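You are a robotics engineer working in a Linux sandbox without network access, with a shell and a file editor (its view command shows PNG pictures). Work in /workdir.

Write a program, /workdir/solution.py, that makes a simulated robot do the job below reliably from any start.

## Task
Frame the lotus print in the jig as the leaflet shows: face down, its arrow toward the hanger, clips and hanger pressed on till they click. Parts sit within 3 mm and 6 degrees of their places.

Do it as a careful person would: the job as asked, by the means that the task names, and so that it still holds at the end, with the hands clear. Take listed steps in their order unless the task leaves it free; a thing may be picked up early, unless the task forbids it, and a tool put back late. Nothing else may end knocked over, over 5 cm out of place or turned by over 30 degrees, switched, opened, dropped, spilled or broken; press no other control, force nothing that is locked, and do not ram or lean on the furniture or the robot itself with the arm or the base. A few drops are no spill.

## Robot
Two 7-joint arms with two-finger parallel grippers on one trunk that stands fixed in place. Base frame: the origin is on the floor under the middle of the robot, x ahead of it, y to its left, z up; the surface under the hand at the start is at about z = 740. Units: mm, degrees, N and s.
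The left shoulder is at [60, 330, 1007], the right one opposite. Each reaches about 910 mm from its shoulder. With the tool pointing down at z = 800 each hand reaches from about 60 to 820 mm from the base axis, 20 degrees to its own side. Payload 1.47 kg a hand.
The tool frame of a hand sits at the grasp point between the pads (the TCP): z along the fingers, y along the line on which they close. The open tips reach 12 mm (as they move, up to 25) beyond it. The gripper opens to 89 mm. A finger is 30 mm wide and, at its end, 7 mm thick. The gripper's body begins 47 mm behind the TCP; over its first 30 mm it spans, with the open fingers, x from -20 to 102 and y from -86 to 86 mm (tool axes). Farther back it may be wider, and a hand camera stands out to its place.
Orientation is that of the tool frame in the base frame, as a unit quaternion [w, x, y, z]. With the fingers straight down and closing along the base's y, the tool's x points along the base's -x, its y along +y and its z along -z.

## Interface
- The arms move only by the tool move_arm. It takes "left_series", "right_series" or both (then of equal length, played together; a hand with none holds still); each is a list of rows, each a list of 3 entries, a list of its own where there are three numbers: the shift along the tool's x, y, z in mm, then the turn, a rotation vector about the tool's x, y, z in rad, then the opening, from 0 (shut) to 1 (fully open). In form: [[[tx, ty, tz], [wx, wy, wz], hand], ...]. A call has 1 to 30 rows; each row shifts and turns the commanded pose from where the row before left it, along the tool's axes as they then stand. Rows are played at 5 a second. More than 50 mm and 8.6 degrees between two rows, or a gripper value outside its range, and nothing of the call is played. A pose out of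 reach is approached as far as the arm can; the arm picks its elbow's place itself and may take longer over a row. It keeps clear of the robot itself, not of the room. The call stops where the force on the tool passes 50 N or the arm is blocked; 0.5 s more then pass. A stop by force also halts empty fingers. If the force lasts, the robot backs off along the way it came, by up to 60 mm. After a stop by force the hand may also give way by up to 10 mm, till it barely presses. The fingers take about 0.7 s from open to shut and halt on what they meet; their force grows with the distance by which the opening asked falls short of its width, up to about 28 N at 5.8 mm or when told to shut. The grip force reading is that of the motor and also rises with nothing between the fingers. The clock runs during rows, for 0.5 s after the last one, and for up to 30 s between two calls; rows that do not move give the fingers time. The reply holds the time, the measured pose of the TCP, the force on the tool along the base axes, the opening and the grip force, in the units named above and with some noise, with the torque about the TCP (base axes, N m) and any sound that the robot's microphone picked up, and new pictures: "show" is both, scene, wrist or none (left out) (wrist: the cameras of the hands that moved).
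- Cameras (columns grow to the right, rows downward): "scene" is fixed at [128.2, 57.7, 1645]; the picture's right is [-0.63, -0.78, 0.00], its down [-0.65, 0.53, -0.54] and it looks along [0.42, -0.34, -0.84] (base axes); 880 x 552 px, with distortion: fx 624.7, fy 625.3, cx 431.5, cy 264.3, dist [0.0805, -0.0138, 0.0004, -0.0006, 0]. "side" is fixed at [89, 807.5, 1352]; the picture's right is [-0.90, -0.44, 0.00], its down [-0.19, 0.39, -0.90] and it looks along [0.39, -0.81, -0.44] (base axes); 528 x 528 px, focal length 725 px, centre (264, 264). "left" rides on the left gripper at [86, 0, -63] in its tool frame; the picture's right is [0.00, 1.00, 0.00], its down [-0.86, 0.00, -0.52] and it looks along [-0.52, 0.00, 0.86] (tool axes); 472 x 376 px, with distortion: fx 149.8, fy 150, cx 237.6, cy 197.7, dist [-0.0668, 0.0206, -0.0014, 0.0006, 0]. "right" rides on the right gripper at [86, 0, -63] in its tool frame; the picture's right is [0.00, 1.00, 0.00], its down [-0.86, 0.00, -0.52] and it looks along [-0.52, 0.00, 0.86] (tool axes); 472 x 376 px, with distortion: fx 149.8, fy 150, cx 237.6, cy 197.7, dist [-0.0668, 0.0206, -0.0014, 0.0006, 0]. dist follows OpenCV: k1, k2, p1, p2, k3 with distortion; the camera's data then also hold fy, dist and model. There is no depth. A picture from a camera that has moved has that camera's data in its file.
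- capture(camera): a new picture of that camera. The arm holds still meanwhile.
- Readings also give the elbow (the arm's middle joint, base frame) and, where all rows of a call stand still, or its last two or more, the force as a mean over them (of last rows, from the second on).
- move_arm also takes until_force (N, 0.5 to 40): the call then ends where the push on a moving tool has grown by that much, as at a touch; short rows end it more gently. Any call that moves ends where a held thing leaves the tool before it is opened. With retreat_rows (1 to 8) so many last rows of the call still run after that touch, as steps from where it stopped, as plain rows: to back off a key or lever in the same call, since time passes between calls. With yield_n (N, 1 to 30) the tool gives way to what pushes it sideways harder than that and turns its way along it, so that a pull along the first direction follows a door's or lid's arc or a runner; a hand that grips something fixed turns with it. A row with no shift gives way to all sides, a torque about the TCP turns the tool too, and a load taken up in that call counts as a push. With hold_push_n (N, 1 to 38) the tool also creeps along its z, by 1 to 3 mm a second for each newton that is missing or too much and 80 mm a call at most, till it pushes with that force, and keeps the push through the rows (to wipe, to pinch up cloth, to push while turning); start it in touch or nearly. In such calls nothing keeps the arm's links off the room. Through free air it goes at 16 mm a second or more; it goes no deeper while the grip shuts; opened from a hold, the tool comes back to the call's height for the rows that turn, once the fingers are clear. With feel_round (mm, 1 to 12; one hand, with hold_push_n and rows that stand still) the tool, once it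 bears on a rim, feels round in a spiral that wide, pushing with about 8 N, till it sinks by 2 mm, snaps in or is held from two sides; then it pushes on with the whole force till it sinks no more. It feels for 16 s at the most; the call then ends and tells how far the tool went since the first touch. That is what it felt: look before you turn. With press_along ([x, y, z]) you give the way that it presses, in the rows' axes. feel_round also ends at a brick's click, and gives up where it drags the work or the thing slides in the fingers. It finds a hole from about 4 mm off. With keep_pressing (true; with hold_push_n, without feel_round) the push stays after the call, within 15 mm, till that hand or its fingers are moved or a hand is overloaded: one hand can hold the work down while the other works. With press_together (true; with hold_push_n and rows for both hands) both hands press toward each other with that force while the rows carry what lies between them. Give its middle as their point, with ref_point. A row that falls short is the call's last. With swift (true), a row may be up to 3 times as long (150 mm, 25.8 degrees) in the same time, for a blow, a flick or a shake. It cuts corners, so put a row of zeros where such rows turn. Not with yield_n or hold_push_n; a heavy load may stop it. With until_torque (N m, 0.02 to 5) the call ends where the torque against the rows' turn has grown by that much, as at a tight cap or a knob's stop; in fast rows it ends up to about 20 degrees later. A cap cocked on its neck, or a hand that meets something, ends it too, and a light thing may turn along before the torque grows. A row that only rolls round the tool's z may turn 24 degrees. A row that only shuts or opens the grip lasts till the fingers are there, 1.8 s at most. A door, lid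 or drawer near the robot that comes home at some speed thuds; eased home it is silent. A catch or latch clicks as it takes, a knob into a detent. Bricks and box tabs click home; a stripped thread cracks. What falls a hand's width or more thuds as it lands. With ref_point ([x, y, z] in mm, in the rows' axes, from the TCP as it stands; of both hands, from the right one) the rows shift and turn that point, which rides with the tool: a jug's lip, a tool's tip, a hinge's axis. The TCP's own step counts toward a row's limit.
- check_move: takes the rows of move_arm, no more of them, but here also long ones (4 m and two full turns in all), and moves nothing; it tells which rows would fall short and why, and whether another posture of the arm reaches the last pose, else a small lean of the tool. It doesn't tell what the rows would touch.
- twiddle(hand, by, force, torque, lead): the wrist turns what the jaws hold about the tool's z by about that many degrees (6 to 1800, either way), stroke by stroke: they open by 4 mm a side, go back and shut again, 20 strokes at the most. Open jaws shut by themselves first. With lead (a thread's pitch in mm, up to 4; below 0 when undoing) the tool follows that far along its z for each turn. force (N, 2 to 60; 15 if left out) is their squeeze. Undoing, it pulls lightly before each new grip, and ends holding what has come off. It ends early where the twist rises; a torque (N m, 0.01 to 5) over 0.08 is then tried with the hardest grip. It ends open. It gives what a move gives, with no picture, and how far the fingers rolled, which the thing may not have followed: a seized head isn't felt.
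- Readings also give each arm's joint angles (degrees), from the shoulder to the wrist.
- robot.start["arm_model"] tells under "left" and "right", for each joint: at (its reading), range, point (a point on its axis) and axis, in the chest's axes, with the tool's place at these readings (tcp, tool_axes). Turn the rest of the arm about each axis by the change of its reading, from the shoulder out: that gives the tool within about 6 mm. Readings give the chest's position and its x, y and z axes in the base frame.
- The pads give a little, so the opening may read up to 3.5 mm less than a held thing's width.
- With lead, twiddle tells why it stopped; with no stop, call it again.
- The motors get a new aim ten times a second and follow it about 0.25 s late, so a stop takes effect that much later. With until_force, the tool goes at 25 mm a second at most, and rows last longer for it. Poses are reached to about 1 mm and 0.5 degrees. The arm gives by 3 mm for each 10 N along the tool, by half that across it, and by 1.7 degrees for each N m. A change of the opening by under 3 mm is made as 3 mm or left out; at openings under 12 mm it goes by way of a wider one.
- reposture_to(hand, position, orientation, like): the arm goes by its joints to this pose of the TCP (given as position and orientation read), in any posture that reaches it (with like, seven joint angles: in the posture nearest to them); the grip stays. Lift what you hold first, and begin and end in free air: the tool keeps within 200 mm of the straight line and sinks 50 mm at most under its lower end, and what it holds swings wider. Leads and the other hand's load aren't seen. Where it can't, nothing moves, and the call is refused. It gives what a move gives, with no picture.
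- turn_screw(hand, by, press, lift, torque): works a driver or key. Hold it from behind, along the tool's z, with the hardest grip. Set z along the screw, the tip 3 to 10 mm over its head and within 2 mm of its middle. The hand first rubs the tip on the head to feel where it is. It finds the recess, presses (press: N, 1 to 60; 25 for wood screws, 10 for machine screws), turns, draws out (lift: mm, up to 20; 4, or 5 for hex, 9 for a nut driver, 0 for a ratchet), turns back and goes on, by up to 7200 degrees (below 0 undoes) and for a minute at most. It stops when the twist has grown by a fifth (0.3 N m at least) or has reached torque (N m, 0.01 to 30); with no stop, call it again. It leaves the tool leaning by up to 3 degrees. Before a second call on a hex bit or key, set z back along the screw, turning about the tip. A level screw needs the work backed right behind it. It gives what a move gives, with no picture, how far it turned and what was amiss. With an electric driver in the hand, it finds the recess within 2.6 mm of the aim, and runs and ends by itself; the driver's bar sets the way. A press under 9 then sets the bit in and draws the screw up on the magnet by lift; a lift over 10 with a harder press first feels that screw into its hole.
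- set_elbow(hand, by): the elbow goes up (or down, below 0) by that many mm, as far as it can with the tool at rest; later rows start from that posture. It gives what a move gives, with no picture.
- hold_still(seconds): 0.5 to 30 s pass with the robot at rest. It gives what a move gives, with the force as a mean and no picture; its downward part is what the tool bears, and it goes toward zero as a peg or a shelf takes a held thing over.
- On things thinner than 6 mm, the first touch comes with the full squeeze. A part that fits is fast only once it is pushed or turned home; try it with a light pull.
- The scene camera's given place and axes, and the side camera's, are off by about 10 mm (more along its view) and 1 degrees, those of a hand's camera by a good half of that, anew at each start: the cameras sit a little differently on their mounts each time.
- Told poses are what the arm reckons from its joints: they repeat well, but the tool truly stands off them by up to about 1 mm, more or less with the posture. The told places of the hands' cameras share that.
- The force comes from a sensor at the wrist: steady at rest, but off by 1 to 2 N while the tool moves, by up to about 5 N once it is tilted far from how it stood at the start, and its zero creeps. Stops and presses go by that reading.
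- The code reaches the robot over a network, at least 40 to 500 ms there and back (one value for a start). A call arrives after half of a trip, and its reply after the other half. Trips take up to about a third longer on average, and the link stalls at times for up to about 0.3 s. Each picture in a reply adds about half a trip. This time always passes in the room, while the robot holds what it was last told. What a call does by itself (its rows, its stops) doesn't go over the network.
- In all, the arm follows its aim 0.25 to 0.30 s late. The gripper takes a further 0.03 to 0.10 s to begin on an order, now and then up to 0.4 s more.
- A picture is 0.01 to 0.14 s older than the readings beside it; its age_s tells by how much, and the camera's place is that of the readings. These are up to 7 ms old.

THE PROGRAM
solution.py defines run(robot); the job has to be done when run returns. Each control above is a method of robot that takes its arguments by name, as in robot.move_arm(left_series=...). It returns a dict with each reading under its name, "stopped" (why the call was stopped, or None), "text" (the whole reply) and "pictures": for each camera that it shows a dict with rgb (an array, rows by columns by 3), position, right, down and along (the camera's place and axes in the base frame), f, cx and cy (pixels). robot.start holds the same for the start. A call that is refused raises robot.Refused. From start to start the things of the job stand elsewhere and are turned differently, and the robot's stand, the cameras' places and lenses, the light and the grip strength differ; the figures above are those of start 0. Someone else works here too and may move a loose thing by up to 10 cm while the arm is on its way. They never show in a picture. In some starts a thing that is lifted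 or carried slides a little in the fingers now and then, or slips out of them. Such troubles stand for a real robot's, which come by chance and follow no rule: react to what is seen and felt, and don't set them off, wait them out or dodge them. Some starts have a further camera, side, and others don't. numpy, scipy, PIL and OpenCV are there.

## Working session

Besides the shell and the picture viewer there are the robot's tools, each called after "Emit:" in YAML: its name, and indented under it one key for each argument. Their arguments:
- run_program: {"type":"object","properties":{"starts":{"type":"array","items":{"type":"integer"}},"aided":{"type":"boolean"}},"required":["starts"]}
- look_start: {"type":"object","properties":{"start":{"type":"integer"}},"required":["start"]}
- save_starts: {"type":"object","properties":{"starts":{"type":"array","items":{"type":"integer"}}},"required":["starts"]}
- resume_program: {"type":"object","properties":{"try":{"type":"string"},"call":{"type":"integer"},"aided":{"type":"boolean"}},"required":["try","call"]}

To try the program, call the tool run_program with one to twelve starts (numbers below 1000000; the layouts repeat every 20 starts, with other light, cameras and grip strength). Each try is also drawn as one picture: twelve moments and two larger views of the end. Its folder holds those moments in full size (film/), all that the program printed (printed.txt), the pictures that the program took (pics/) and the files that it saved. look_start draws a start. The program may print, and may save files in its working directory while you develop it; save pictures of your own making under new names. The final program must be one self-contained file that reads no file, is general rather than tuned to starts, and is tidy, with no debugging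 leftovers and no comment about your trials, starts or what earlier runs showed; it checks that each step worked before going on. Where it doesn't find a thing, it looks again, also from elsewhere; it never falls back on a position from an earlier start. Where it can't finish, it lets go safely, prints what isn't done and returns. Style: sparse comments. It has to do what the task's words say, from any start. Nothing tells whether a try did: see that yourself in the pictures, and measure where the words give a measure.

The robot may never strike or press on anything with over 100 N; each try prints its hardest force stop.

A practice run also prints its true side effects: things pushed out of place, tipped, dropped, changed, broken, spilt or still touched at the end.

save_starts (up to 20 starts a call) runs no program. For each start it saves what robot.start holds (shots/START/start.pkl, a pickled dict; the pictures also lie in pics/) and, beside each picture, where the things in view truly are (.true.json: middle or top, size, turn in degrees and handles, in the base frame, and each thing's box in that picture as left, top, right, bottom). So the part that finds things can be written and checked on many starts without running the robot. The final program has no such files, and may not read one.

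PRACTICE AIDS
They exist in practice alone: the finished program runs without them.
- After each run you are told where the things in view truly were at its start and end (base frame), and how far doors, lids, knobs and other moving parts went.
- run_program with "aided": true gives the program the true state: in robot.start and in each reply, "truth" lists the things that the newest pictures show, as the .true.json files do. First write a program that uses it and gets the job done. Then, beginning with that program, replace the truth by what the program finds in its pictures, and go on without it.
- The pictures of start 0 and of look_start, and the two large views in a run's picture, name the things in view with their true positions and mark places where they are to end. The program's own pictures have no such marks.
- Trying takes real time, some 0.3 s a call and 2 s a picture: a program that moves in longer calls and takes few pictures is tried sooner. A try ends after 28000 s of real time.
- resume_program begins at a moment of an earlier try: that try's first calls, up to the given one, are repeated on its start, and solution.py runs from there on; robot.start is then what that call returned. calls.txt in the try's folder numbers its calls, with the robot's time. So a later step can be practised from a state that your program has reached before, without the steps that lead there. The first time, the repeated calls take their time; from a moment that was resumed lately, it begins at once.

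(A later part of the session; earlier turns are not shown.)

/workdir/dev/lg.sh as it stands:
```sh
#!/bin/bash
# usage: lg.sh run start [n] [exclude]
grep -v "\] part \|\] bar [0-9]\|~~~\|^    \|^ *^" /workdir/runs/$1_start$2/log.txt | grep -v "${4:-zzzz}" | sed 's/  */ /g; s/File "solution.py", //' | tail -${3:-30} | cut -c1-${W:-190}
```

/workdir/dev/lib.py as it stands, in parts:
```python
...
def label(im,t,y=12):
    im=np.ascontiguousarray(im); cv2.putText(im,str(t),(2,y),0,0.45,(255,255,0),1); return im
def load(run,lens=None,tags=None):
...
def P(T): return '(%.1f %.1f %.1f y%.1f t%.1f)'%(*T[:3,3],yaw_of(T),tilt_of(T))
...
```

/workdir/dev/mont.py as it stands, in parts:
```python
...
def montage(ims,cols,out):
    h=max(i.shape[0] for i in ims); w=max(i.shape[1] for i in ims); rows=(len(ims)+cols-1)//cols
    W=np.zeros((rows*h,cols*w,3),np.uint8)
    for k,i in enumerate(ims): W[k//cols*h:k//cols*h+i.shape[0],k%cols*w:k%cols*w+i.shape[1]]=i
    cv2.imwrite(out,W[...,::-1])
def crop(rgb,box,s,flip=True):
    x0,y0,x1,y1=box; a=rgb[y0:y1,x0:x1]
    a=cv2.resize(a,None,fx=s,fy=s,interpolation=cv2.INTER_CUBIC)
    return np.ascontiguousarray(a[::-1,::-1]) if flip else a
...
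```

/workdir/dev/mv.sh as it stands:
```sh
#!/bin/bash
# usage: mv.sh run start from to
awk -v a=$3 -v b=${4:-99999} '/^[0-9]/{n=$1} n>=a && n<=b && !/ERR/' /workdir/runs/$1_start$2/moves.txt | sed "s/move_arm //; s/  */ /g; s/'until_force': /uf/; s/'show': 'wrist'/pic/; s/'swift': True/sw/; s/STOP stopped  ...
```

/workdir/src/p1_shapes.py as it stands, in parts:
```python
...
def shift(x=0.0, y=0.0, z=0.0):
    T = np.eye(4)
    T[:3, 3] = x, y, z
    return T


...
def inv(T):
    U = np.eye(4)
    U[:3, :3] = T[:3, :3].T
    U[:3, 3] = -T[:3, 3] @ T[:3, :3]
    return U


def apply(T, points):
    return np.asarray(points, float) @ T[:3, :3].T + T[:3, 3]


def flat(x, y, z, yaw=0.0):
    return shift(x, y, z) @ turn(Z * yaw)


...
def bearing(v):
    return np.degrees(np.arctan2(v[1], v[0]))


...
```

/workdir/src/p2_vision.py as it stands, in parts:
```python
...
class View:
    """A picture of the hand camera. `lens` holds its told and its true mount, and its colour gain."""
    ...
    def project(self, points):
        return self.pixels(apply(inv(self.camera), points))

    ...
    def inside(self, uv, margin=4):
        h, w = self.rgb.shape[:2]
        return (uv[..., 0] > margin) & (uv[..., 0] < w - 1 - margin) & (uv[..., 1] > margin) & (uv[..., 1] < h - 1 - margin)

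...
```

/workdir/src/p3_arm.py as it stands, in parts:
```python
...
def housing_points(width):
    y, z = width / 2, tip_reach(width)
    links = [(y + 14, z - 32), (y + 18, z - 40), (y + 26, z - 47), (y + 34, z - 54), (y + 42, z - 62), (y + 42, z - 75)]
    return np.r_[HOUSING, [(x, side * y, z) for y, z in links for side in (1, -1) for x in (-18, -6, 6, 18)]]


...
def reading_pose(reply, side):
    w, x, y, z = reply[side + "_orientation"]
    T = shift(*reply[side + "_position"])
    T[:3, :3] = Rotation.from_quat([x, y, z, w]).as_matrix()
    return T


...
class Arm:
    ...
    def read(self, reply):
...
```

Emit:
run_program:
  starts: [4,6,7,0]
  aided: true

```text
start 4: the program ran to its end; ended at 143 s after 55 calls; force stops 0; side effects: none; picture: runs/010_start4/film.png
truly, at the start (base frame, mm): green framing jig middle [508.0, -190.0, 750.0], turned -90.0 degrees; long frame bar middle [497.0, 191.0, 756.0], turned -8.0 degrees; pinned short frame bar middle [488.0, 126.0, 756.0], turned -8.0 degrees; long frame bar middle [478.0, 61.0, 756.0], turned -8.0 degrees; plain short frame bar middle [469.0, -5.0, 754.0], turned -8.0 degrees; clear pane middle [568.0, -497.0, 812.0], turned 90.0 degrees; cream window mount middle [568.0, -377.0, 811.0], turned 90.0 degrees; lotus print middle [568.0, -557.0, 811.0], turned 90.0 degrees; brown backing board middle [568.0, -435.0, 811.0], turned 175.0 degrees; red dovetail key middle [354.0, -377.0, 754.0], turned 135.0 degrees; red dovetail key middle [371.0, -331.0, 746.0], turned -16.0 degrees; red dovetail key middle [452.0, -331.0, 746.0], turned -175.0 degrees; red dovetail key middle [388.0, -543.0, 754.0], turned 11.0 degrees; black frame clip middle [354.0, -418.0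, 755.0], turned -156.0 degrees; black frame clip middle [576.0, -408.0, 755.0], turned 84.0 degrees; black frame clip middle [448.0, -468.0, 755.0], turned -159.0 degrees
truly, at the end (base frame, mm): green framing jig middle [508.0, -190.0, 750.0], turned -90.0 degrees; long frame bar middle [497.0, 191.0, 756.0], turned -8.0 degrees; pinned short frame bar middle [488.0, 126.0, 756.0], turned -8.0 degrees; long frame bar middle [506.0, -262.0, 762.0], turned 2.0 degrees; plain short frame bar middle [469.0, -5.0, 754.0], turned -8.0 degrees; clear pane middle [568.0, -497.0, 812.0], turned 90.0 degrees; cream window mount middle [568.0, -377.0, 811.0], turned 90.0 degrees; lotus print middle [568.0, -557.0, 811.0], turned 90.0 degrees; brown backing board middle [568.0, -435.0, 811.0], turned 175.0 degrees; red dovetail key middle [354.0, -377.0, 754.0], turned 135.0 degrees; red dovetail key middle [371.0, -331.0, 746.0], turned -16.0 degrees; red dovetail key middle [452.0, -331.0, 746.0], turned -175.0 degrees; red dovetail key middle [388.0, -543.0, 754.0], turned 11.0 degrees; black frame clip middle [354.0, -418.0, 755.0], turned -156.0 degrees; black frame clip middle [576.0, -408.0, 755.0], turned 84.0 degrees; black frame clip middle [448.0, -468.0, 755.0], turned -159.0 degrees
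right bar the long bar does not go down into the jig
right bar the long bar is not where it was
right bar a bar is not to be found
right bar the long bar is not where it was
right bar a bar is not to be found

start 6: the program ran to its end; ended at 166 s after 71 calls; force stops 0; side effects: none; picture: runs/010_start6/film.png
truly, at the start (base frame, mm): green framing jig middle [558.0, -190.0, 750.0], turned -90.0 degrees; long frame bar middle [569.0, 194.0, 756.0], turned -4.0 degrees; pinned short frame bar middle [564.0, 128.0, 756.0], turned -4.0 degrees; long frame bar middle [559.0, 62.0, 756.0], turned -4.0 degrees; plain short frame bar middle [554.0, -4.0, 754.0], turned -4.0 degrees; clear pane middle [618.0, -497.0, 812.0], turned 90.0 degrees; cream window mount middle [618.0, -377.0, 811.0], turned 90.0 degrees; lotus print middle [618.0, -557.0, 811.0], turned 90.0 degrees; brown backing board middle [618.0, -435.0, 811.0], turned 176.0 degrees; red dovetail key middle [451.0, -413.0, 754.0], turned -32.0 degrees; red dovetail key middle [390.0, -361.0, 746.0], turned -85.0 degrees; red dovetail key middle [440.0, -352.0, 754.0], turned -90.0 degrees; red dovetail key middle [554.0, -459.0, 754.0], turned -172.0 degrees; black frame clip middle [403.0, -542.0, 755.0], turned -158.0 degrees; black frame clip middle [485.0, -319.0, 746.0], turned -1.0 degrees; black frame clip middle [501.0, -412.0, 755.0], turned 140.0 degrees
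truly, at the end (base frame, mm): green framing jig middle [558.0, -190.0, 750.0], turned -90.0 degrees; long frame bar middle [558.0, -115.0, 762.0], turned -180.0 degrees; pinned short frame bar middle [564.0, 128.0, 756.0], turned -4.0 degrees; long frame bar middle [559.0, -266.0, 762.0], turned 0.0 degrees; plain short frame bar middle [533.0, -53.0, 757.0], turned -17.0 degrees; clear pane middle [618.0, -497.0, 812.0], turned 90.0 degrees; cream window mount middle [618.0, -377.0, 811.0], turned 90.0 degrees; lotus print middle [618.0, -557.0, 811.0], turned 90.0 degrees; brown backing board middle [618.0, -435.0, 811.0], turned 176.0 degrees; red dovetail key middle [451.0, -413.0, 754.0], turned -32.0 degrees; red dovetail key middle [390.0, -361.0, 746.0], turned -85.0 degrees; red dovetail key middle [440.0, -352.0, 754.0], turned -90.0 degrees; red dovetail key middle [554.0, -459.0, 754.0], turned -172.0 degrees; black frame clip middle [403.0, -542.0, 755.0], turned -158.0 degrees; black frame clip middle [485.0, -319.0, 746.0], turned -1.0 degrees; black frame clip middle [501.0, -412.0, 755.0], turned 140.0 degrees
near bar the plain short bar slipped out of the fingers
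near bar the fingers missed the plain short bar
near bar the fingers missed the plain short bar
near bar the fingers missed the plain short bar
near bar the fingers missed the plain short bar

start 7: the program ran to its end; ended at 1460 s after 515 calls; force stops 0; side effects: none; picture: runs/010_start7/film.png
truly, at the start (base frame, mm): green framing jig middle [508.0, -190.0, 750.0], turned -90.0 degrees; long frame bar middle [485.0, 188.0, 756.0], turned 8.0 degrees; pinned short frame bar middle [494.0, 123.0, 756.0], turned 8.0 degrees; long frame bar middle [503.0, 57.0, 756.0], turned 8.0 degrees; plain short frame bar middle [534.0, -1.0, 754.0], turned 2.0 degrees; clear pane middle [568.0, -497.0, 812.0], turned 90.0 degrees; cream window mount middle [568.0, -377.0, 811.0], turned 90.0 degrees; lotus print middle [568.0, -557.0, 811.0], turned 90.0 degrees; brown backing board middle [568.0, -435.0, 811.0], turned 178.0 degrees; red dovetail key middle [420.0, -418.0, 754.0], turned 126.0 degrees; red dovetail key middle [334.0, -362.0, 749.0], turned 148.0 degrees; red dovetail key middle [560.0, -405.0, 754.0], turned -79.0 degrees; red dovetail key middle [514.0, -405.0, 754.0], turned -135.0 degrees; black frame clip middle [428.0, -365.0, 755.0], turned -90.0 degrees; black frame clip middle [460.0, -317.0, 746.0], turned -36.0 degrees; black frame clip middle [502.0, -338.0, 755.0], turned -35.0 degrees
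truly, at the end (base frame, mm): green framing jig middle [509.0, -189.0, 750.0], turned -90.0 degrees; long frame bar middle [510.0, -112.0, 762.0], turned -180.0 degrees; pinned short frame bar middle [611.0, -188.0, 762.0], turned 90.0 degrees; long frame bar middle [510.0, -266.0, 762.0], turned 0.0 degrees; plain short frame bar middle [407.0, -188.0, 760.0], turned -90.0 degrees; clear pane middle [519.0, -189.0, 764.0], turned -88.0 degrees; cream window mount middle [510.0, -188.0, 766.0], turned -90.0 degrees; lotus print middle [508.0, -187.0, 767.0], turned -89.0 degrees; brown backing board middle [509.0, -187.0, 771.0], turned -90.0 degrees; red dovetail key middle [401.0, -430.0, 754.0], turned 146.0 degrees; red dovetail key middle [334.0, -362.0, 749.0], turned 148.0 degrees; red dovetail key middle [447.0, -422.0, 754.0], turned -11.0 degrees; red dovetail key middle [399.0, -417.0, 754.0], turned -34.0 degrees; black frame clip middle [457.0, -117.0, 776.0], turned 120.0 degrees; black frame clip middle [460.0, -317.0, 746.0], turned -36.0 degrees; black frame clip middle [428.0, 29.0, 753.0], turned 87.0 degrees
near right key something is in the way of the key
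near right key something is in the way of the key
near right key something is in the way of the key
near right key something is in the way of the key
near right key something is in the way of the key
near left key something is in the way of the key
near left key something is in the way of the key
near left key something is in the way of the key
near left key something is in the way of the key
near left key something is in the way of the key
far right key something is in the way of the key
far right key something is in the way of the key
far right key something is in the way of the key
far right key something is in the way of the key
far right key something is in the way of the key
far left key something is in the way of the key
far left key something is in the way of the key
far left key something is in the way of the key
far left key something is in the way of the key
far left key something is in the way of the key
far right clip the clip does not find its place
far right clip the clip does not find its place
far right clip the clip does not find its place
far right clip the clip does not find its place
far right clip the clip does not find its place

start 0: the program ran to its end; ended at 209 s after 83 calls; force stops 0; side effects: none; picture: runs/010_start0/film.png
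truly, at the start (base frame, mm): green framing jig middle [558.0, -240.0, 750.0], turned -90.0 degrees; long frame bar middle [594.0, 140.0, 756.0], turned -2.0 degrees; pinned short frame bar middle [592.0, 74.0, 756.0], turned -2.0 degrees; long frame bar middle [513.0, 6.0, 756.0], turned -1.0 degrees; plain short frame bar middle [589.0, -58.0, 754.0], turned -2.0 degrees; clear pane middle [618.0, -546.0, 812.0], turned 90.0 degrees; cream window mount middle [618.0, -427.0, 811.0], turned 90.0 degrees; lotus print middle [618.0, -606.0, 811.0], turned 90.0 degrees; brown backing board middle [618.0, -485.0, 811.0], turned 174.0 degrees; red dovetail key middle [510.0, -455.0, 754.0], turned 0.0 degrees; red dovetail key middle [516.0, -515.0, 754.0], turned 87.0 degrees; red dovetail key middle [591.0, -460.0, 754.0], turned -160.0 degrees; red dovetail key middle [478.0, -372.0, 749.0], turned -122.0 degrees; black frame clip middle [422.0, -515.0, 755.0], turned 30.0 degrees; black frame clip middle [390.0, -444.0, 747.0], turned -176.0 degrees; black frame clip middle [561.0, -576.0, 755.0], turned -78.0 degrees
truly, at the end (base frame, mm): green framing jig middle [558.0, -240.0, 750.0], turned -90.0 degrees; long frame bar middle [594.0, 140.0, 756.0], turned -2.0 degrees; pinned short frame bar middle [592.0, 74.0, 756.0], turned -2.0 degrees; long frame bar middle [480.0, -229.0, 762.0], turned 166.0 degrees; plain short frame bar middle [589.0, -58.0, 754.0], turned -2.0 degrees; clear pane middle [618.0, -546.0, 812.0], turned 90.0 degrees; cream window mount middle [618.0, -427.0, 811.0], turned 90.0 degrees; lotus print middle [618.0, -607.0, 811.0], turned 90.0 degrees; brown backing board middle [618.0, -485.0, 811.0], turned 170.0 degrees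; red dovetail key middle [442.0, -454.0, 754.0], turned 0.0 degrees; red dovetail key middle [516.0, -515.0, 754.0], turned 87.0 degrees; red dovetail key middle [467.0, -459.0, 754.0], turned -180.0 degrees; red dovetail key middle [478.0, -372.0, 749.0], turned -122.0 degrees; black frame clip middle [422.0, -515.0, 755.0], turned 30.0 degrees; black frame clip middle [390.0, -444.0, 747.0], turned -176.0 degrees; black frame clip middle [561.0, -576.0, 755.0], turned -78.0 degrees
the long bar slipped out of the fingers
a bar is not to be found
right bar the long bar is not where it was
right bar a bar is not to be found
right bar the long bar is not where it was
right bar a bar is not to be found
right bar the long bar is not where it was
```

```bash
cd /workdir && grep -h "left the tool" runs/010_*/moves.txt | cut -c1-200; echo; dev/lg.sh 010 4 200 "found\|line" | head -22; echo; dev/mv.sh 010 6 42 49 | cut -c1-170;  dev/lg.sh 010 6 200 "found\|line" | tail -22 | head -12
```

```text
48 move_arm 30 {'swift': False} t 135.9 [525.1, -203.4, 948.9] w 0.0 21.6 F [0.2, 0.1, -0.3] M [-0.01, 0.01, 0.01] J [ 42   4 -28 116   2  61  58] E [ 125 -304 1296] STOP stopped in row 25 (right hand
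46 move_arm 19 {'show': 'wrist', 'swift': False} t 119.4 [512.8, -74.5, 812.8] w 0.0 22.6 F [-0.1, 0.1, -0.1] M [-0.01, -0.01, 0.0] J [ 17  22  13 116  -6  42  70] E [ 206 -273 1260] STOP stopped in r

[c7 p6] calibrate [-1. -3.84 10.03 0.34 0.55 -0.48 1.12 -0.12 0.71 -0. 0.01 -0.02] [0.99 0.59 0.93 0. ]
[c9 p8] rack (508.6 -463.1 748.7 y0.0 t0.0) (508.5 -464.7 749.5 y0.0 t0.0) 0.76
[c20 p18] rack [-0.36 -0.2 -0.16] 0.72 2761.0
[c20 p18] CKPT rake 20
[c20 p18] CKPT right bar 20
[c21 p19] bar again [0.45 0.24 1. ] [ 0.21 -0.18 -0.1 ] 0.93
[c23 p19] take long bar 28.0 28.1 [-0.28 -1.34 0.02] [ 0.1 -0.4 0.1]
[c24 p20] in hand long bar [-1.58 0.14 -0.01 -0.01 0.05 0.1 ] [0.73] [250.]
[c24 p20] jig [-0.34 -0.13 -0.37] 0.77 142.0
[c26 p20] bar down [-0.01 0.33 4.85] [-0.7 -0.3 -0.1] [0.07, -0.05, 0.01]
[c27 p21] in hand long bar [-0.11 -0.04 0.1 -0.01 0.05 0.01] [0.78] [250.]
[c27 p21] jig [-0.16 -0.15 0.31] 0.76 147.0
[c29 p21] bar down [ 0.18 -0.09 5.43] [ 0.2 0.2 -0.8] [-0.02, 0.01, -0.01]
[c30 p22] in hand long bar [-0.04 0.01 -0.04 -0. 0.02 -0.04] [0.78] [246.]
[c30 p22] jig [ 0.01 0.02 -0.16] 0.77 144.0
[c32 p22] bar down [ 0.2 -0.04 4.64] [-0.1 0.1 -0.6] [-0.02, -0.03, -0.01]
[c33 p23] in hand long bar [ 0.03 0.02 -0.06 -0.01 0.02 -0.04] [0.75] [248.]
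[c33 p23] jig [ 0.12 -0.22 -0.16] 0.81 144.0
[c35 p23] bar down [-0.11 0.25 5.69] [ 0.1 -0.3 -0.7] [0.05, -0.01, -0.01]
[c35 p23] Traceback (most recent call last):
<run_path>.Trouble: the long bar does not go down into the jig


42 10 {pic sw} t 110.6 [558.8 -213.3 858.8] w 88.8 0.0 F [0.0 0.2 -0.2] M [-0.03 0.01 -0.01] J [-18 18 33 116 -13 49 -68] E [ 196 -344 1271] 2.9s
43 8 {pic sw} t 113.1 [547.8 -5.0 805.0] w 38.4 0.1 F [-0.1 0.2 0.2] M [-0.02 -0.02 -0.01] J [ 20 35 16 98 -13 50 47] E [ 250 -244 1220] 3.0s
44 10 {uf4} t 116.0 [549.1 -6.2 777.7] w 38.4 0.0 F [-0.2 0.2 -0.4] M [-0.02 -0.03 0.0] J [ 19 37 17 99 -14 46 47] E [ 262 -246 1209] 3.3s
45 2 {} t 117.3 [549.2 -6.1 777.9] w 28.0 27.8 F [-0.5 0.0 0.0] M [-0.01 -0.07 -0.01] J [ 19 37 17 99 -14 46 47] E [ 261 -246 1209] 1.5s
46 19 {pic 'swift': False} t 119.4 [512.8 -74.5 812.8] w 0.0 22.6 F [-0.1 0.1 -0.1] M [-0.01 -0.01 0.0] J [ 17 22 13 116 -6 42 70] E [ 206 -273 1260] STOP row 8 the held 
47 4 {} t 121.0 [512.8 -75.0 847.9] w 0.0 22.2 F [-0.1 0.1 -0.2] M [-0.01 -0.03 -0.01] J [ 17 18 13 115 -5 47 70] E [ 190 -278 1270] 2.0s
48 6 {pic sw} t 122.9 [554.3 98.9 1005.1] w 88.8 0.1 F [-0.3 -0.4 0.2] M [0.06 -0.05 -0.01] J [ 26 31 23 73 -17 69 30] E [ 223 -227 1234] 2.3s
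49 6 {pic sw} t 125.0 [537.5 36.5 954.4] w 88.8 0.0 F [-0.6 0.2 0.1] M [-0.02 -0.09 -0.04] J [ 4 26 38 92 -9 60 -48] E [ 224 -286 1252] 2.4s

[c50 p29] bar again [0.93 0.35 0.85] [-0.05 -0.16 -0.13] 0.72
[c52 p29] take plain short bar 28.0 34.0 [0.51 0.14 0.4 ] [-0.4 0.6 0.2]
[c53 p29] Traceback (most recent call last):
<run_path>.Trouble: the fingers missed the plain short bar

[c55 p30] bar again [ 0.49 -2.07 6.01] [0.68 0.24 0.3 ] 0.75
[c57 p30] take plain short bar 28.0 34.0 [ 0.18 0.65 -0.4 ] [0.1 0. 0.8]
[c58 p30] Traceback (most recent call last):
<run_path>.Trouble: the fingers missed the plain short bar

[c60 p31] bar again [ 2.08 -0.96 2.72] [ 1.62 -0.01 0.24] 0.58
```

```bash
cd /workdir && dev/lg.sh 010 7 2000 "found\|line\|Trace\|^$" > /tmp/l7; grep -n CKPT /tmp/l7 | tr '\n' ';'; echo; sed -n '/CKPT near right key/,+9p' /tmp/l7; sed -n '/CKPT pane/,/CKPT near right clip/p' /tmp/l7
```

```text
4:[c21 p18] CKPT rake 21;21:[c63 p32] CKPT right bar 63;29:[c72 p35] CKPT left bar 72;37:[c82 p38] CKPT near bar 82;45:[c91 p41] CKPT far bar 91;56:[c103 p45] CKPT near right key 103;77:[c136 p60] CKPT near left key 136;98:[c170 p75] CKPT far right key 170;119:[c204 p90] CKPT far left key 204;140:[c238 p105] CKPT pane 238;150:[c263 p109] CKPT mount 263;160:[c287 p113] CKPT print 287;170:[c312 p117] CKPT backing 312;180:[c336 p121] CKPT near right clip 336;194:[c359 p132] CKPT near left clip 359;206:[c375 p137] CKPT far right clip 375;
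[c103 p45] CKPT near right key 103
[c103 p45] pinch key 20.03 12 8 False -11.0 [-9. 0. 0.] [-13. -0. 25.02]
[c105 p47] pinch key 19.65 12 8 False -10.0 [-9. -0. 0.] [-13. 0. 23.02]
[c107 p48] last look key 1.04 252.45
<run_path>.Trouble: something is in the way of the key
[c109 p48] pinch key 19.65 12 8 False -10.0 [-9. -0. 0.] [-13. 0. 23.02]
[c112 p50] pinch key 19.96 12 8 False -10.0 [-9. 0. 0.] [-13. -0. 25.02]
[c114 p51] last look key 1.04 244.44
<run_path>.Trouble: something is in the way of the key
[c116 p51] pinch key 19.96 12 8 False -10.0 [-9. 0. 0.] [-13. -0. 25.02]
[c238 p105] CKPT pane 238
[c240 p106] rack [ 0.06 0.53 -0.3 ] 0.8 365.0
[c243 p106] take pane 3.0 2.9 [-0.2 0.06 0.23] [ 0.2 -0.4 -0.4]
[c245 p107] jig [0.45 0.38 0.01] 0.97 120.0
[c247 p107] sheet corner pane [ 0.59 -0.56 -3.94] [ 0.4 -0.3 0.3] [0.04, 0.15, 0.01]
[c249 p107] sheet wall True [ 4.88 1.06 -2.66] [ 1.6 0. -1. ] [0.01, -0.09, 0.0]
[c251 p107] sheet level True 2.57 [ 3.08 -0.24 2.8 ] [ 0.6 -0.3 -1. ] [0.05, 0.1, 0.0]
[c253 p107] sheet foot True [ 5.92 9.34 -0.04] [ 0.1 -0.1 1.7] [-0.13, -0.22, -0.1]
[c260 p108] sheet height pane 53.5 11.48
[c262 p108] sheet height pane -53.5 5.58
[c263 p109] CKPT mount 263
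[c264 p110] rack [0.56 0.15 0.04] 0.7 406.0
[c267 p110] take mount 2.0 1.9 [ 0.31 -0.66 -0.43] [ 0.4 -0.4 0. ]
[c269 p111] jig [-0.06 -0.1 -0.02] 0.96 122.0
[c271 p111] sheet corner mount [ 0.36 -0.23 -3.24] [ 0.1 -0.2 0. ] [0.02, 0.09, 0.01]
[c273 p111] sheet wall True [ 0.67 0.92 -2.1 ] [ 1. -0.2 -0.4] [0.07, 0.01, 0.01]
[c275 p111] sheet level True 3.6 [ 3.97 -0.85 2.38] [ 0.4 -0.1 -0.1] [0.03, 0.05, 0.0]
[c277 p111] sheet foot True [ 1.92 6.89 -0.44] [ 0.2 -0.4 1.4] [-0.1, -0.01, -0.02]
[c284 p112] sheet height mount 53.5 6.3
[c286 p112] sheet height mount -53.5 6.3
[c287 p113] CKPT print 287
[c288 p114] rack [-0.66 -1.6 -0.06] 0.9 280.0
[c291 p114] take print 2.0 1.9 [0.34 0.25 0.06] [ 0.1 -0.3 0. ]
[c293 p115] jig [ 0.07 -0.18 -0.01] 0.97 117.0
[c295 p115] sheet corner print [ 0.58 -0.9 0.03] [ 0.2 -0.3 0.3] [0.05, 0.07, 0.02]
[c297 p115] sheet wall True [-1.53 0.52 1.2 ] [ 1.7 -0.1 -0.1] [0.01, -0.1, 0.01]
[c299 p115] sheet level True 3.14 [ 0.31 -0.83 3.06] [ 0.4 0. -0.4] [0.01, 0.06, 0.0]
[c301 p115] sheet foot True [-0.36 6.61 1.91] [ 0.5 -0.1 0.1] [-0.11, -0.05, -0.02]
[c309 p116] sheet height print 53.5 6.01
[c311 p116] sheet height print -53.5 6.1
[c312 p117] CKPT backing 312
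[c313 p118] rack [0.92 1.02 0.34] 0.91 224.0
[c316 p118] take backing 4.0 4.3 [0.08 0.01 0.69] [ 0.5 -0.4 -0.2]
[c318 p119] jig [-0.03 0.11 -0.04] 0.95 120.0
[c320 p119] sheet corner backing [-0. 0.04 0.22] [ 0.5 -0.1 -0.3] [0.02, 0.11, 0.01]
[c322 p119] sheet wall True [-0.11 -0.6 1.69] [ 1.5 -0.1 -0.5] [0.0, -0.13, 0.0]
[c324 p119] sheet level True 3.14 [0.56 0.19 4.02] [ 0. -0.2 1.1] [0.03, -0.04, 0.01]
[c326 p119] sheet foot True [0.03 6.99 3.74] [ 0.5 -0.2 0.3] [-0.06, -0.12, -0.01]
[c333 p120] sheet height backing 53.5 6.66
[c335 p120] sheet height backing -53.5 6.75
[c336 p121] CKPT near right clip 336
```

```bash
cd /workdir && dev/mv.sh 010 7 107 109 | cut -c1-200; dev/mv.sh 010 7 243 262 | sed 's/J \[.*\] E \[[^]]*\]//' | cut -c1-170; sed -n '/CKPT near right clip/,+45p' /tmp/l7; grep -B1 TEXT runs/010_start7/moves.txt | grep -v ERR | tail -n +3 | sed 's/J \[.*\] E \[[^]]*\]//' | cut -c1-520 | head -12
```

```text
107 18 {pic sw} t 274.7 [433.4 -427.8 808.6] w 19.6 0.0 F [0.2 -0.4 -0.2] M [0.06 0.03 0.02] J [-19 2 1 144 15 36 160] E [ 119 -349 1298] 3.7s
108 12 {uf4} t 277.1 [433.9 -424.9 792.6] w 19.6 0.0 F [0.4 -0.2 1.1] M [0.03 -0.02 0.02] J [-19 4 1 145 17 33 159] E [ 131 -352 1295] STOP row 8 touch
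109 4 {} t 278.6 [432.4 -430.9 827.5] w 19.6 0.1 F [0.2 -0.3 -0.4] M [0.05 0.03 0.01] J [-19 -1 0 144 14 39 161] E [ 104 -345 1301] 2.3s
243 2 {} t 595.2 [568.3 -493.4 887.5] w 2.9 25.0 F [0.2 -0.4 -0.4] M [0.01 0.03 0.0]  2.4s
244 5 {} t 596.9 [568.1 -493.5 917.3] w 2.9 25.3 F [0.3 -0.1 -1.3] M [0.02 0.05 0.0]  2.2s
245 24 {pic 'swift': False} t 602.4 [497.7 -244.7 931.3] w 2.9 25.0 F [0.3 -0.3 -1.1] M [0.04 0.05 0.01]  6.6s
246 3 {} t 603.8 [499.2 -244.7 913.9] w 2.9 25.3 F [0.5 -0.4 -1.0] M [0.06 0.07 0.01]  1.4s
247 17 {uf1.5} t 607.6 [499.4 -244.8 901.1] w 2.9 24.9 F [0.4 -0.3 0.3] M [0.04 0.15 0.01]  STOP row 16 touch
248 2 {} t 608.6 [497.3 -244.7 902.8] w 2.9 24.8 F [0.7 -0.2 -1.2] M [0.04 0.1 0.01]  1.5s
249 20 {uf1.5} t 610.7 [493.8 -244.8 902.8] w 2.9 25.1 F [1.6 0.0 -1.0] M [0.01 -0.09 0.0]  STOP row 7 touch
250 3 {} t 612.0 [506.4 -244.1 901.7] w 2.9 25.4 F [-4.0 -0.1 9.7] M [0.02 -0.31 0.0]  2.3s
251 15 {uf1.2} t 613.0 [505.7 -244.2 901.0] w 2.9 25.1 F [0.6 -0.3 -1.0] M [0.05 0.1 0.0]  STOP row 1 touch
252 8 {} t 615.2 [506.6 -162.7 873.5] w 3.1 25.1 F [-0.3 0.9 2.8] M [-0.11 -0.25 -0.26]  4.6s
253 18 {uf1.5} t 616.7 [506.6 -163.0 873.8] w 3.1 25.6 F [0.1 -0.1 1.7] M [-0.13 -0.22 -0.1]  STOP row 5 touch
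254 2 {} t 618.0 [505.5 -162.9 871.8] w 13.9 0.2 F [0.4 -0.1 -0.5] M [0.0 0.05 -0.03]  1.7s
255 2 {} t 619.3 [505.6 -162.9 871.8] w 25.9 0.0 F [0.6 0.1 -0.4] M [0.0 0.04 -0.03]  1.3s
256 2 {} t 620.5 [505.6 -162.9 871.7] w 40.0 0.0 F [0.5 0.1 -0.2] M [0.02 0.04 -0.02]  1.2s
257 17 {pic} t 624.6 [505.8 -115.3 806.2] w 40.0 0.0 F [0.4 -0.1 -0.2] M [0.0 0.04 -0.02]  6.5s
258 2 {} t 625.7 [506.1 -115.2 836.3] w 40.0 0.1 F [0.4 -0.2 -0.1] M [0.01 0.05 -0.03]  1.1s
259 3 {sw} t 627.2 [508.4 -135.3 804.5] w 0.0 22.2 F [0.2 0.1 -0.2] M [-0.02 0.02 0.0]  1.9s
260 18 {uf2.0} t 629.5 [508.6 -135.6 795.1] w 0.0 22.7 F [0.5 -0.1 0.5] M [0.02 0.06 0.01]  STOP row 9 touch
261 3 {sw} t 630.9 [508.1 -243.3 804.0] w 0.0 22.2 F [0.5 -0.1 -0.5] M [0.02 0.08 0.01]  1.4s
262 18 {uf2.0} t 634.1 [508.6 -242.7 789.2] w 0.0 22.4 F [0.3 -0.3 0.8] M [0.05 0.04 0.01]  STOP row 13 touch
[c336 p121] CKPT near right clip 336
[c342 p127] rack [-0.51 0.2 0.22] 0.89 736.0
[c342 p127] pinch clip 1.13 14 8 True 25.0 [ 0. -0. 0.] [ 0. -0. 24.06]
[c344 p129] pinch clip 1.13 14 8 True 40.0 [-0. -0. 0.] [ 0. 0. 24.06]
[c345 p130] last look clip 1.09 397.44
[c347 p130] take clip 14 13.9 [-0.4 0.3 0.72] [ 0.4 0. -0.1]
[c349 p131] jig [ 2.26 -0.25 0.07] 0.89 62.0
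[c349 p131] in hand clip [-1.37 -0.28 -0.28 0.25 0.1 -0.6 ] [0.64] [44.]
[c349 p131] seat clip [-1.01 -0.17 -0. ] -0.01 0.71 14.0
[c351 p131] start clip [0.41 0.28 4.14] [ 0.2 -0.1 0.4]
[c352 p131] felt clip [ 5.91 -2.32 0.94] [0.3 1. 7.3] None
[c357 p131] pressed near right clip 1.08 -0.22 [-10. -1.2 29.7] False
[c359 p132] jig [-3.32 0.06 0.28] 0.92 101.0
[c359 p132] seated near right clip [-1.33 0.61 0.11] [ 0.01 -0.03 4.24] 0.48 77.0
[c359 p132] CKPT near left clip 359
[c359 p132] pinch clip 1.13 14 8 True -150.0 [0. 0. 0.] [ 0. -0. 24.06]
[c361 p134] pinch clip 1.13 14 8 True -60.0 [ 0. -0. -0.] [ 0. -0. 24.06]
[c362 p135] last look clip 1.09 373.11
[c364 p135] take clip 14 13.9 [ 1.17 -0.04 0.35] [ 0.3 0.1 -0.1]
[c366 p136] jig [ 0.13 -0.05 0.06] 0.93 104.0
[c366 p136] in hand clip [-0.66 -0.04 0.64 0.06 -7.61 -0.68] [0.87] [31.]
[c366 p136] seat clip [ 0.38 -1.68 0. ] 0.0 0.79 14.0
[c368 p136] start clip [ 0.69 -0.08 2.14] [ 0.8 0.1 -0.2]
[c373 p136] pressed near left clip 1.05 -0.15 [-8.9 -5.8 29.7] False
[c375 p137] jig [ 0.29 -0.04 -0.14] 0.98 98.0
[c375 p137] seated near left clip [-0.6 0.29 -0.1 ] [-0.04 -0.11 -0.43] 0.73 78.0
[c375 p137] CKPT far right clip 375
[c375 p137] pinch clip 1.13 14 8 True 89.0 [-0. 0. 0.] [-0. 0. 24.06]
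[c377 p139] pinch clip 1.13 14 8 True 86.0 [-0. 0. 0.] [-0. 0. 24.06]
[c378 p140] last look clip 1.03 318.0
[c380 p140] take clip 14 13.9 [-0.34 0.15 -0.49] [ 0.6 -0.2 0. ]
[c382 p141] jig [0.15 0.37 0.14] 0.83 141.0
[c382 p141] in hand clip [ 0.59 -0.04 0.1 -0.16 0.44 0.64] [0.75] [24.]
[c382 p141] seat clip [-1.4 -0.98 -0. ] 0.0 0.58 12.0
[c384 p141] start clip [ 0.5 -0.09 7.03] [ 0.2 -0.1 0.5]
[c385 p141] felt clip [ 0.3 -0.69 4.63] [-0.9 -2.1 8.2] None
[c386 p142] jig [ 0.08 -0.2 0.08] 0.8 143.0
[c386 p142] in hand clip [-0.1 0.12 -0.06 -0.14 -1.49 -0.59] [0.64] [25.]
[c386 p142] seat clip [-0.87 0.52 -0. ] 0.0 0.77 13.0
[c388 p142] start clip [0.47 0.17 6. ] [ 0.2 -0.3 0.3]
[c389 p142] felt clip [1.17 1.17 4.6 ] [-0.3 -5.5 9.4] None
[c390 p143] jig [0.13 0.22 0.16] 0.81 144.0
[c390 p143] in hand clip [-0.27 0.34 0.1 -0.31 -1.17 -0.1 ] [0.61] [28.]
[c390 p143] seat clip [-0.27 0.7 -0. ] 0.01 0.73 15.0
[c392 p143] start clip [ 0.24 -0.63 5.25] [ 0.1 -0.4 0.8]
[c393 p143] felt clip [-1.06 -0.33 4.15] [-1.6 -6.2 10. ] None
--
352 move_arm 4 {'hold_push_n': 12, 'press_along': [0.000744410170003672, -0.005955281360029376, 0.9999819900765322], 'feel_round': 3} t 832.2 [473.2, -267.0, 800.7] w 13.9 28.0 F [0.3, 1.0, 7.3] M [0.13, 0.0, 0.01]   {'the right tool went since the first touch': [4.7, -2.7, -3.2]} 43.8s
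   TEXT ['time_s: 832.2', 'the right tool went since the first touch: [4.7, -2.7, -3.2]']
--
385 move_arm 4 {'hold_push_n': 12, 'press_along': [0.007434468499489107, 0.004970975978948336, 0.999960008238303], 'feel_round': 3} t 914.7 [554.0, -265.8, 803.9] w 13.9 27.6 F [-0.9, -2.1, 8.2] M [0.11, 0.07, 0.01]   {'the right tool went since the first touch': [-0.5, -0.7, -1.6]} 60.7s
   TEXT ['time_s: 914.7', 'the right tool went since the first touch: [-0.5, -0.7, -1.6]']
--
389 move_arm 4 {'hold_push_n': 12, 'press_along': [-0.016591191600084734, 0.0072424088603598, 0.999836126510334], 'feel_round': 3} t 936.6 [553.3, -263.2, 803.9] w 13.9 28.2 F [-0.3, -5.5, 9.4] M [-0.02, 0.04, -0.01]   {'the right tool went since the first touch': [-0.1, 1.0, -0.7]} 55.8s
   TEXT ['time_s: 936.6', 'the right tool went since the first touch: [-0.1, 1.0, -0.7]']
--
393 move_arm 4 {'hold_push_n': 12, 'press_along': [-0.04262209871853821, 0.006141420603346591, 0.9990723895963692], 'feel_round': 3} t 958.6 [551.2, -263.6, 803.7] w 13.9 27.9 F [-1.6, -6.2, 10.0] M [-0.06, 0.03, -0.01]   {'the right tool went since the first touch': [-1.6, 0.4, -0.2]} 49.0s
   TEXT ['time_s: 958.6', 'the right tool went since the first touch: [-1.6, 0.4, -0.2]']
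```

```bash
cd /workdir/dev && cat > t22.py <<'E'
exec(open('lib.py').read())
vs=load('010_start7')
ims=[label(crop(vs[n].rgb,(96,60,376,300),1.6),n) for n in (47,106,107,108,111,112,115,116,120)]
montage(ims,3,'/workdir/v/a.png')
E
python3 t22.py
```

```text
(no output)
```

View /workdir/v/a.png

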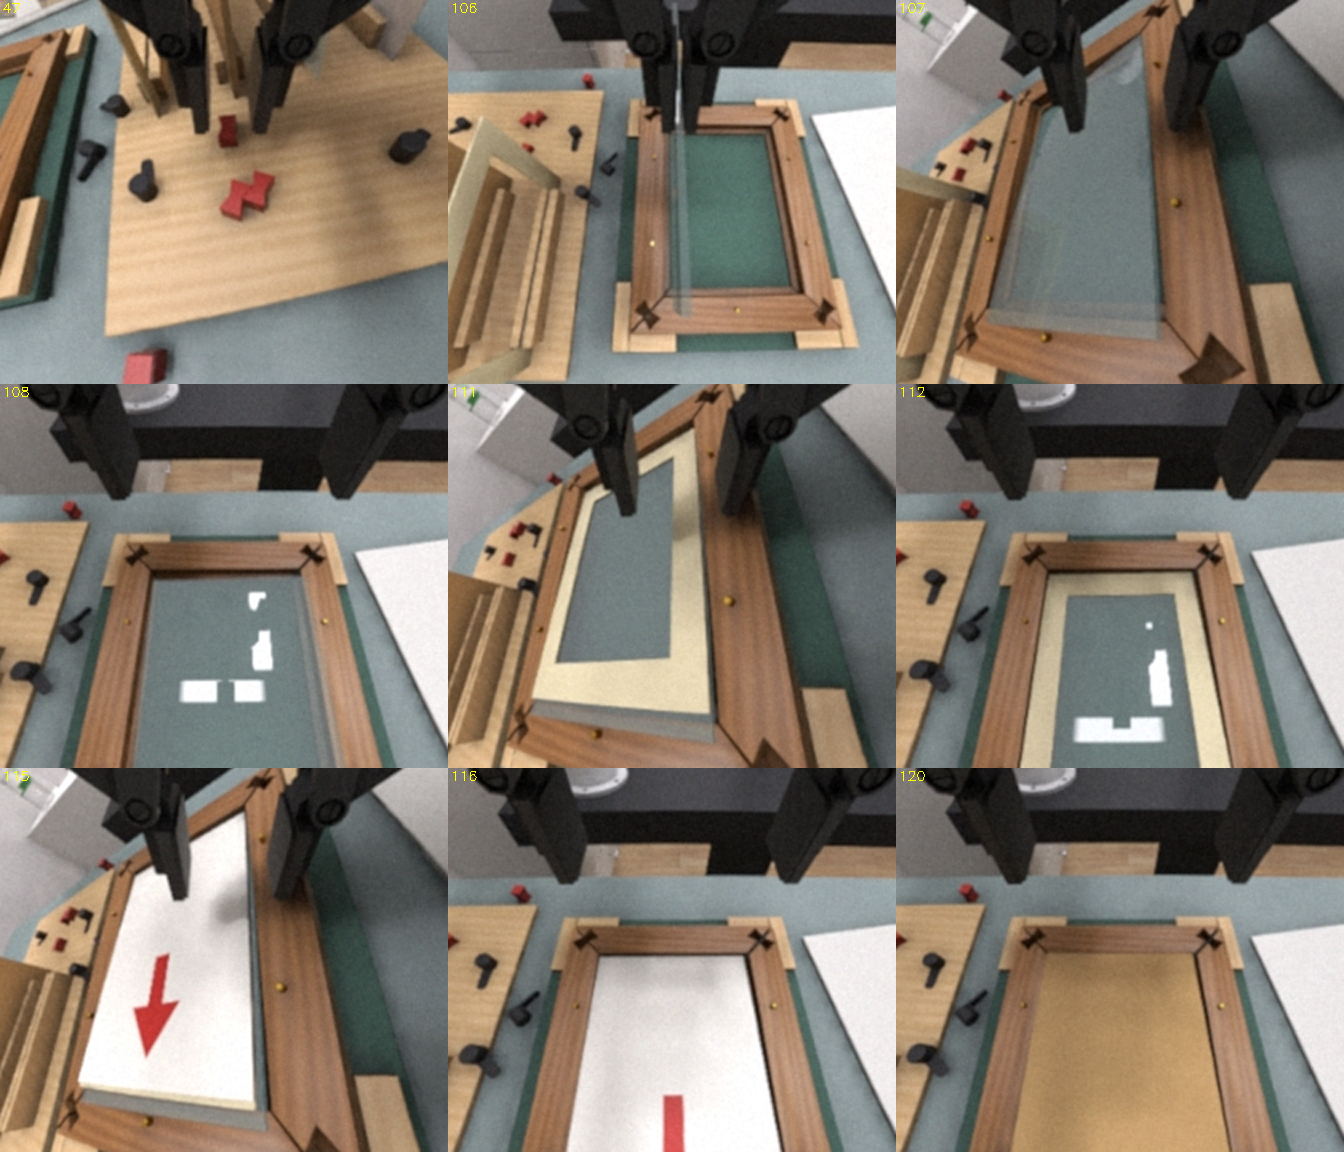

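```bash
cd /workdir/dev && cat > t23.py <<'E'
exec(open('lib.py').read())
txt=open('../v/all_truth.txt').read()
print(txt[:900])
E
python3 t23.py; ls ../shots/0 ../shots/0/pics; python3 -c "
import json;print(json.load(open('../shots/0/pics/000_scene.true.json'))[:1] if isinstance(json.load(open('../shots/0/pics/000_scene.true.json')),list) else list(json.load(open('../shots/0/pics/000_scene.true.json')).keys()))"
```

```text
START 0 ['left.png', 'right.png', 'scene.png', 'side.png']
    black frame clip [390.0, -444.0, 747.0] [14.0, 31.0, 14.0] -176.0 0 [740.0, 754.0] 
    black frame clip [422.0, -515.0, 755.0] [14.0, 31.0, 14.0] 30.0 0 [748.0, 762.0] 
    black frame clip [561.0, -576.0, 755.0] [14.0, 31.0, 14.0] -78.0 0 [748.0, 762.0] 
    brown backing board [618.0, -485.0, 811.0] [127.0, 178.0, 4.0] 174.0 90 [748.0, 875.0] 
    clear pane [618.0, -546.0, 812.0] [127.0, 178.0, 3.0] 90.0 92 [748.0, 875.0] 
    cream window mount [618.0, -427.0, 811.0] [127.0, 178.0, 2.0] 90.0 92 [748.0, 875.0] 
    green framing jig [558.0, -240.0, 750.0] [223.0, 274.0, 20.0] -90.0 0 [740.0, 760.0] 
    long frame bar [513.0, 6.0, 756.0] [236.0, 34.0, 21.0] -1.0 0 [746.0, 767.0] 
    long frame bar [594.0, 140.0, 756.0] [236.0, 34.0, 21.0] -2.0 0 [746.0, 767.0] 
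    lotus print [618.0, -606.0, 811.0] [127.0, 178.0, 2.0] 9
../shots/0:
pics
start.pkl

../shots/0/pics:
000_left.json
000_left.png
000_left.true.json
000_right.json
000_right.png
000_right.true.json
000_scene.json
000_scene.png
000_scene.true.json
000_side.json
000_side.png
000_side.true.json
['time_s', 'things']
```

```bash
cd /workdir/dev && cat > t23.py <<'E'
exec(open('lib.py').read())
import re
txt=open('../v/all_truth.txt').read()
lay={}
for blk in txt.split('START ')[1:]:
    n=int(blk.split()[0]); items=[]
    for l in blk.splitlines()[1:]:
        m=re.match(r'\s*(.*?) \[(.*?)\] \[(.*?)\] (\S+) (\S+)',l)
        if m: items.append((m[1],np.array(eval(m[2])),float(m[4]),float(m[5])))
    g=lambda s:[i for i in items if s in i[0]]
    mo,pr=g('mount'),g('print')
    if not mo or not pr: print(n,'missing'); continue
    a,b=mo[0][1],pr[0][1]; yaw=bearing(a-b)-90; rack=flat(*((a+b)/2)[:2],748,yaw)@shift(-60.3)
    jig=g('jig')[0]
    ks=[apply(inv(rack),k[1]).round().astype(int) for k in g('key')]
    lay[n]=(rack,jig,items)
    print(n,'jig',jig[1][:2],jig[2],'rack',P(rack),[(int(k[0]),int(k[1]),int(k[2])) for k in ks if k[0]>-75 and abs(k[1])<135],len(ks))
pickle.dump(lay,open('layouts.pkl','wb'))
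E
python3 t23.py
cat > t24.py <<'E'
exec(open('lib.py').read())
ims=[]
for n in (0,3,8,14):
    s=pickle.load(open('../shots/%d/start.pkl'%n,'rb'))
    for cam in ('scene','side'):
        if cam not in s['pictures']: continue
        p=s['pictures'][cam]; v=View(p,None,88.8,{'told':np.eye(4),'mount':np.eye(4),'gain':np.ones(3,np.float32)})
        for side in ('left','right'):
            T=reading_pose(s,side); c=v.project(apply(T,(0,0,-90)))
            if not v.inside(c,30) or cam=='scene' and side=='left': continue
            r=110; S=3; im=cv2.warpAffine(p['rgb'],np.array([[S,0,S*(r-c[0])],[0,S,S*(r-c[1])]]),(2*r*S,2*r*S),flags=cv2.INTER_CUBIC)
            for u in (v.project(apply(T,housing_points(88)))-c+r)*S: cv2.circle(im,(int(u[0]),int(u[1])),1,(255,255,0),-1)
            ims.append(label(im,'%d %s %s'%(n,cam,side)))
print(len(ims)); montage(ims[:4],2,'/workdir/v/a.png')
E
python3 t24.py
```

```text
0 jig [ 558. -240.] -90.0 rack (557.7 -516.5 748.0 y0.0 t0.0) [(-48, 62, 6), (-42, 2, 6), (33, 56, 6)] 4
1 jig [ 508. -290.] -90.0 rack (507.7 -567.0 748.0 y0.0 t0.0) [(-74, 1, 6), (19, -52, 6)] 4
2 jig [ 608. -290.] -90.0 rack (607.7 -567.0 748.0 y0.0 t0.0) [(-70, -45, 6)] 4
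3 jig [ 558. -190.] -90.0 rack (530.2 -465.7 748.0 y-2.2 t0.0) [(-73, 6, 6), (40, 59, 6)] 4
4 jig [ 508. -190.] -90.0 rack (507.7 -467.0 748.0 y0.0 t0.0) [] 4
5 jig [ 558. -240.] -90.0 rack (557.7 -517.0 748.0 y0.0 t0.0) [(-36, -60, 6), (14, 121, 6)] 4
6 jig [ 558. -190.] -90.0 rack (557.7 -467.0 748.0 y0.0 t0.0) [(-4, 8, 6)] 4
7 jig [ 508. -190.] -90.0 rack (507.7 -467.0 748.0 y0.0 t0.0) [(6, 62, 6), (52, 62, 6)] 4
8 jig [ 504. -335.] 83.0 rack (557.7 -616.5 748.0 y0.0 t0.0) [(-25, 4, 6)] 4
9 jig [ 458. -290.] -90.0 rack (449.8 -583.7 748.0 y-3.2 t0.0) [(-55, -31, 6), (-39, 67, 6)] 4
10 jig [ 508. -190.] -90.0 rack (507.7 -467.0 748.0 y0.0 t0.0) [] 4
11 jig [ 558. -190.] -90.0 rack (557.7 -467.0 748.0 y0.0 t0.0) [(-63, -57, 6), (-60, -9, 6)] 4
12 jig [ 508. -240.] -90.0 rack (491.7 -514.3 748.0 y-0.6 t0.0) [(-49, 60, 6), (11, 6, 6)] 4
13 jig [ 458. -240.] -90.0 rack (457.7 -517.0 748.0 y0.0 t0.0) [(64, 68, 6)] 4
14 jig [ 558. -240.] -90.0 rack (557.7 -516.5 748.0 y0.0 t0.0) [(-31, -60, 6)] 4
15 jig [ 508. -190.] -90.0 rack (507.7 -467.0 748.0 y0.0 t0.0) [(63, 64, 6)] 4
16 jig [ 608. -240.] -90.0 rack (607.7 -517.0 748.0 y0.0 t0.0) [(-6, 67, 6)] 4
17 jig [ 608. -190.] -90.0 rack (613.7 -474.0 748.0 y-1.9 t0.0) [(-62, 36, 6), (-28, 118, 6), (-12, -53, 6)] 4
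18 jig [ 458. -240.] -90.0 rack (457.7 -517.0 748.0 y0.0 t0.0) [(-67, 59, 6), (75, 67, 6)] 4
19 jig [ 508. -240.] -90.0 rack (506.2 -522.3 748.0 y2.2 t0.0) [(-13, 6, 6)] 4
9
```

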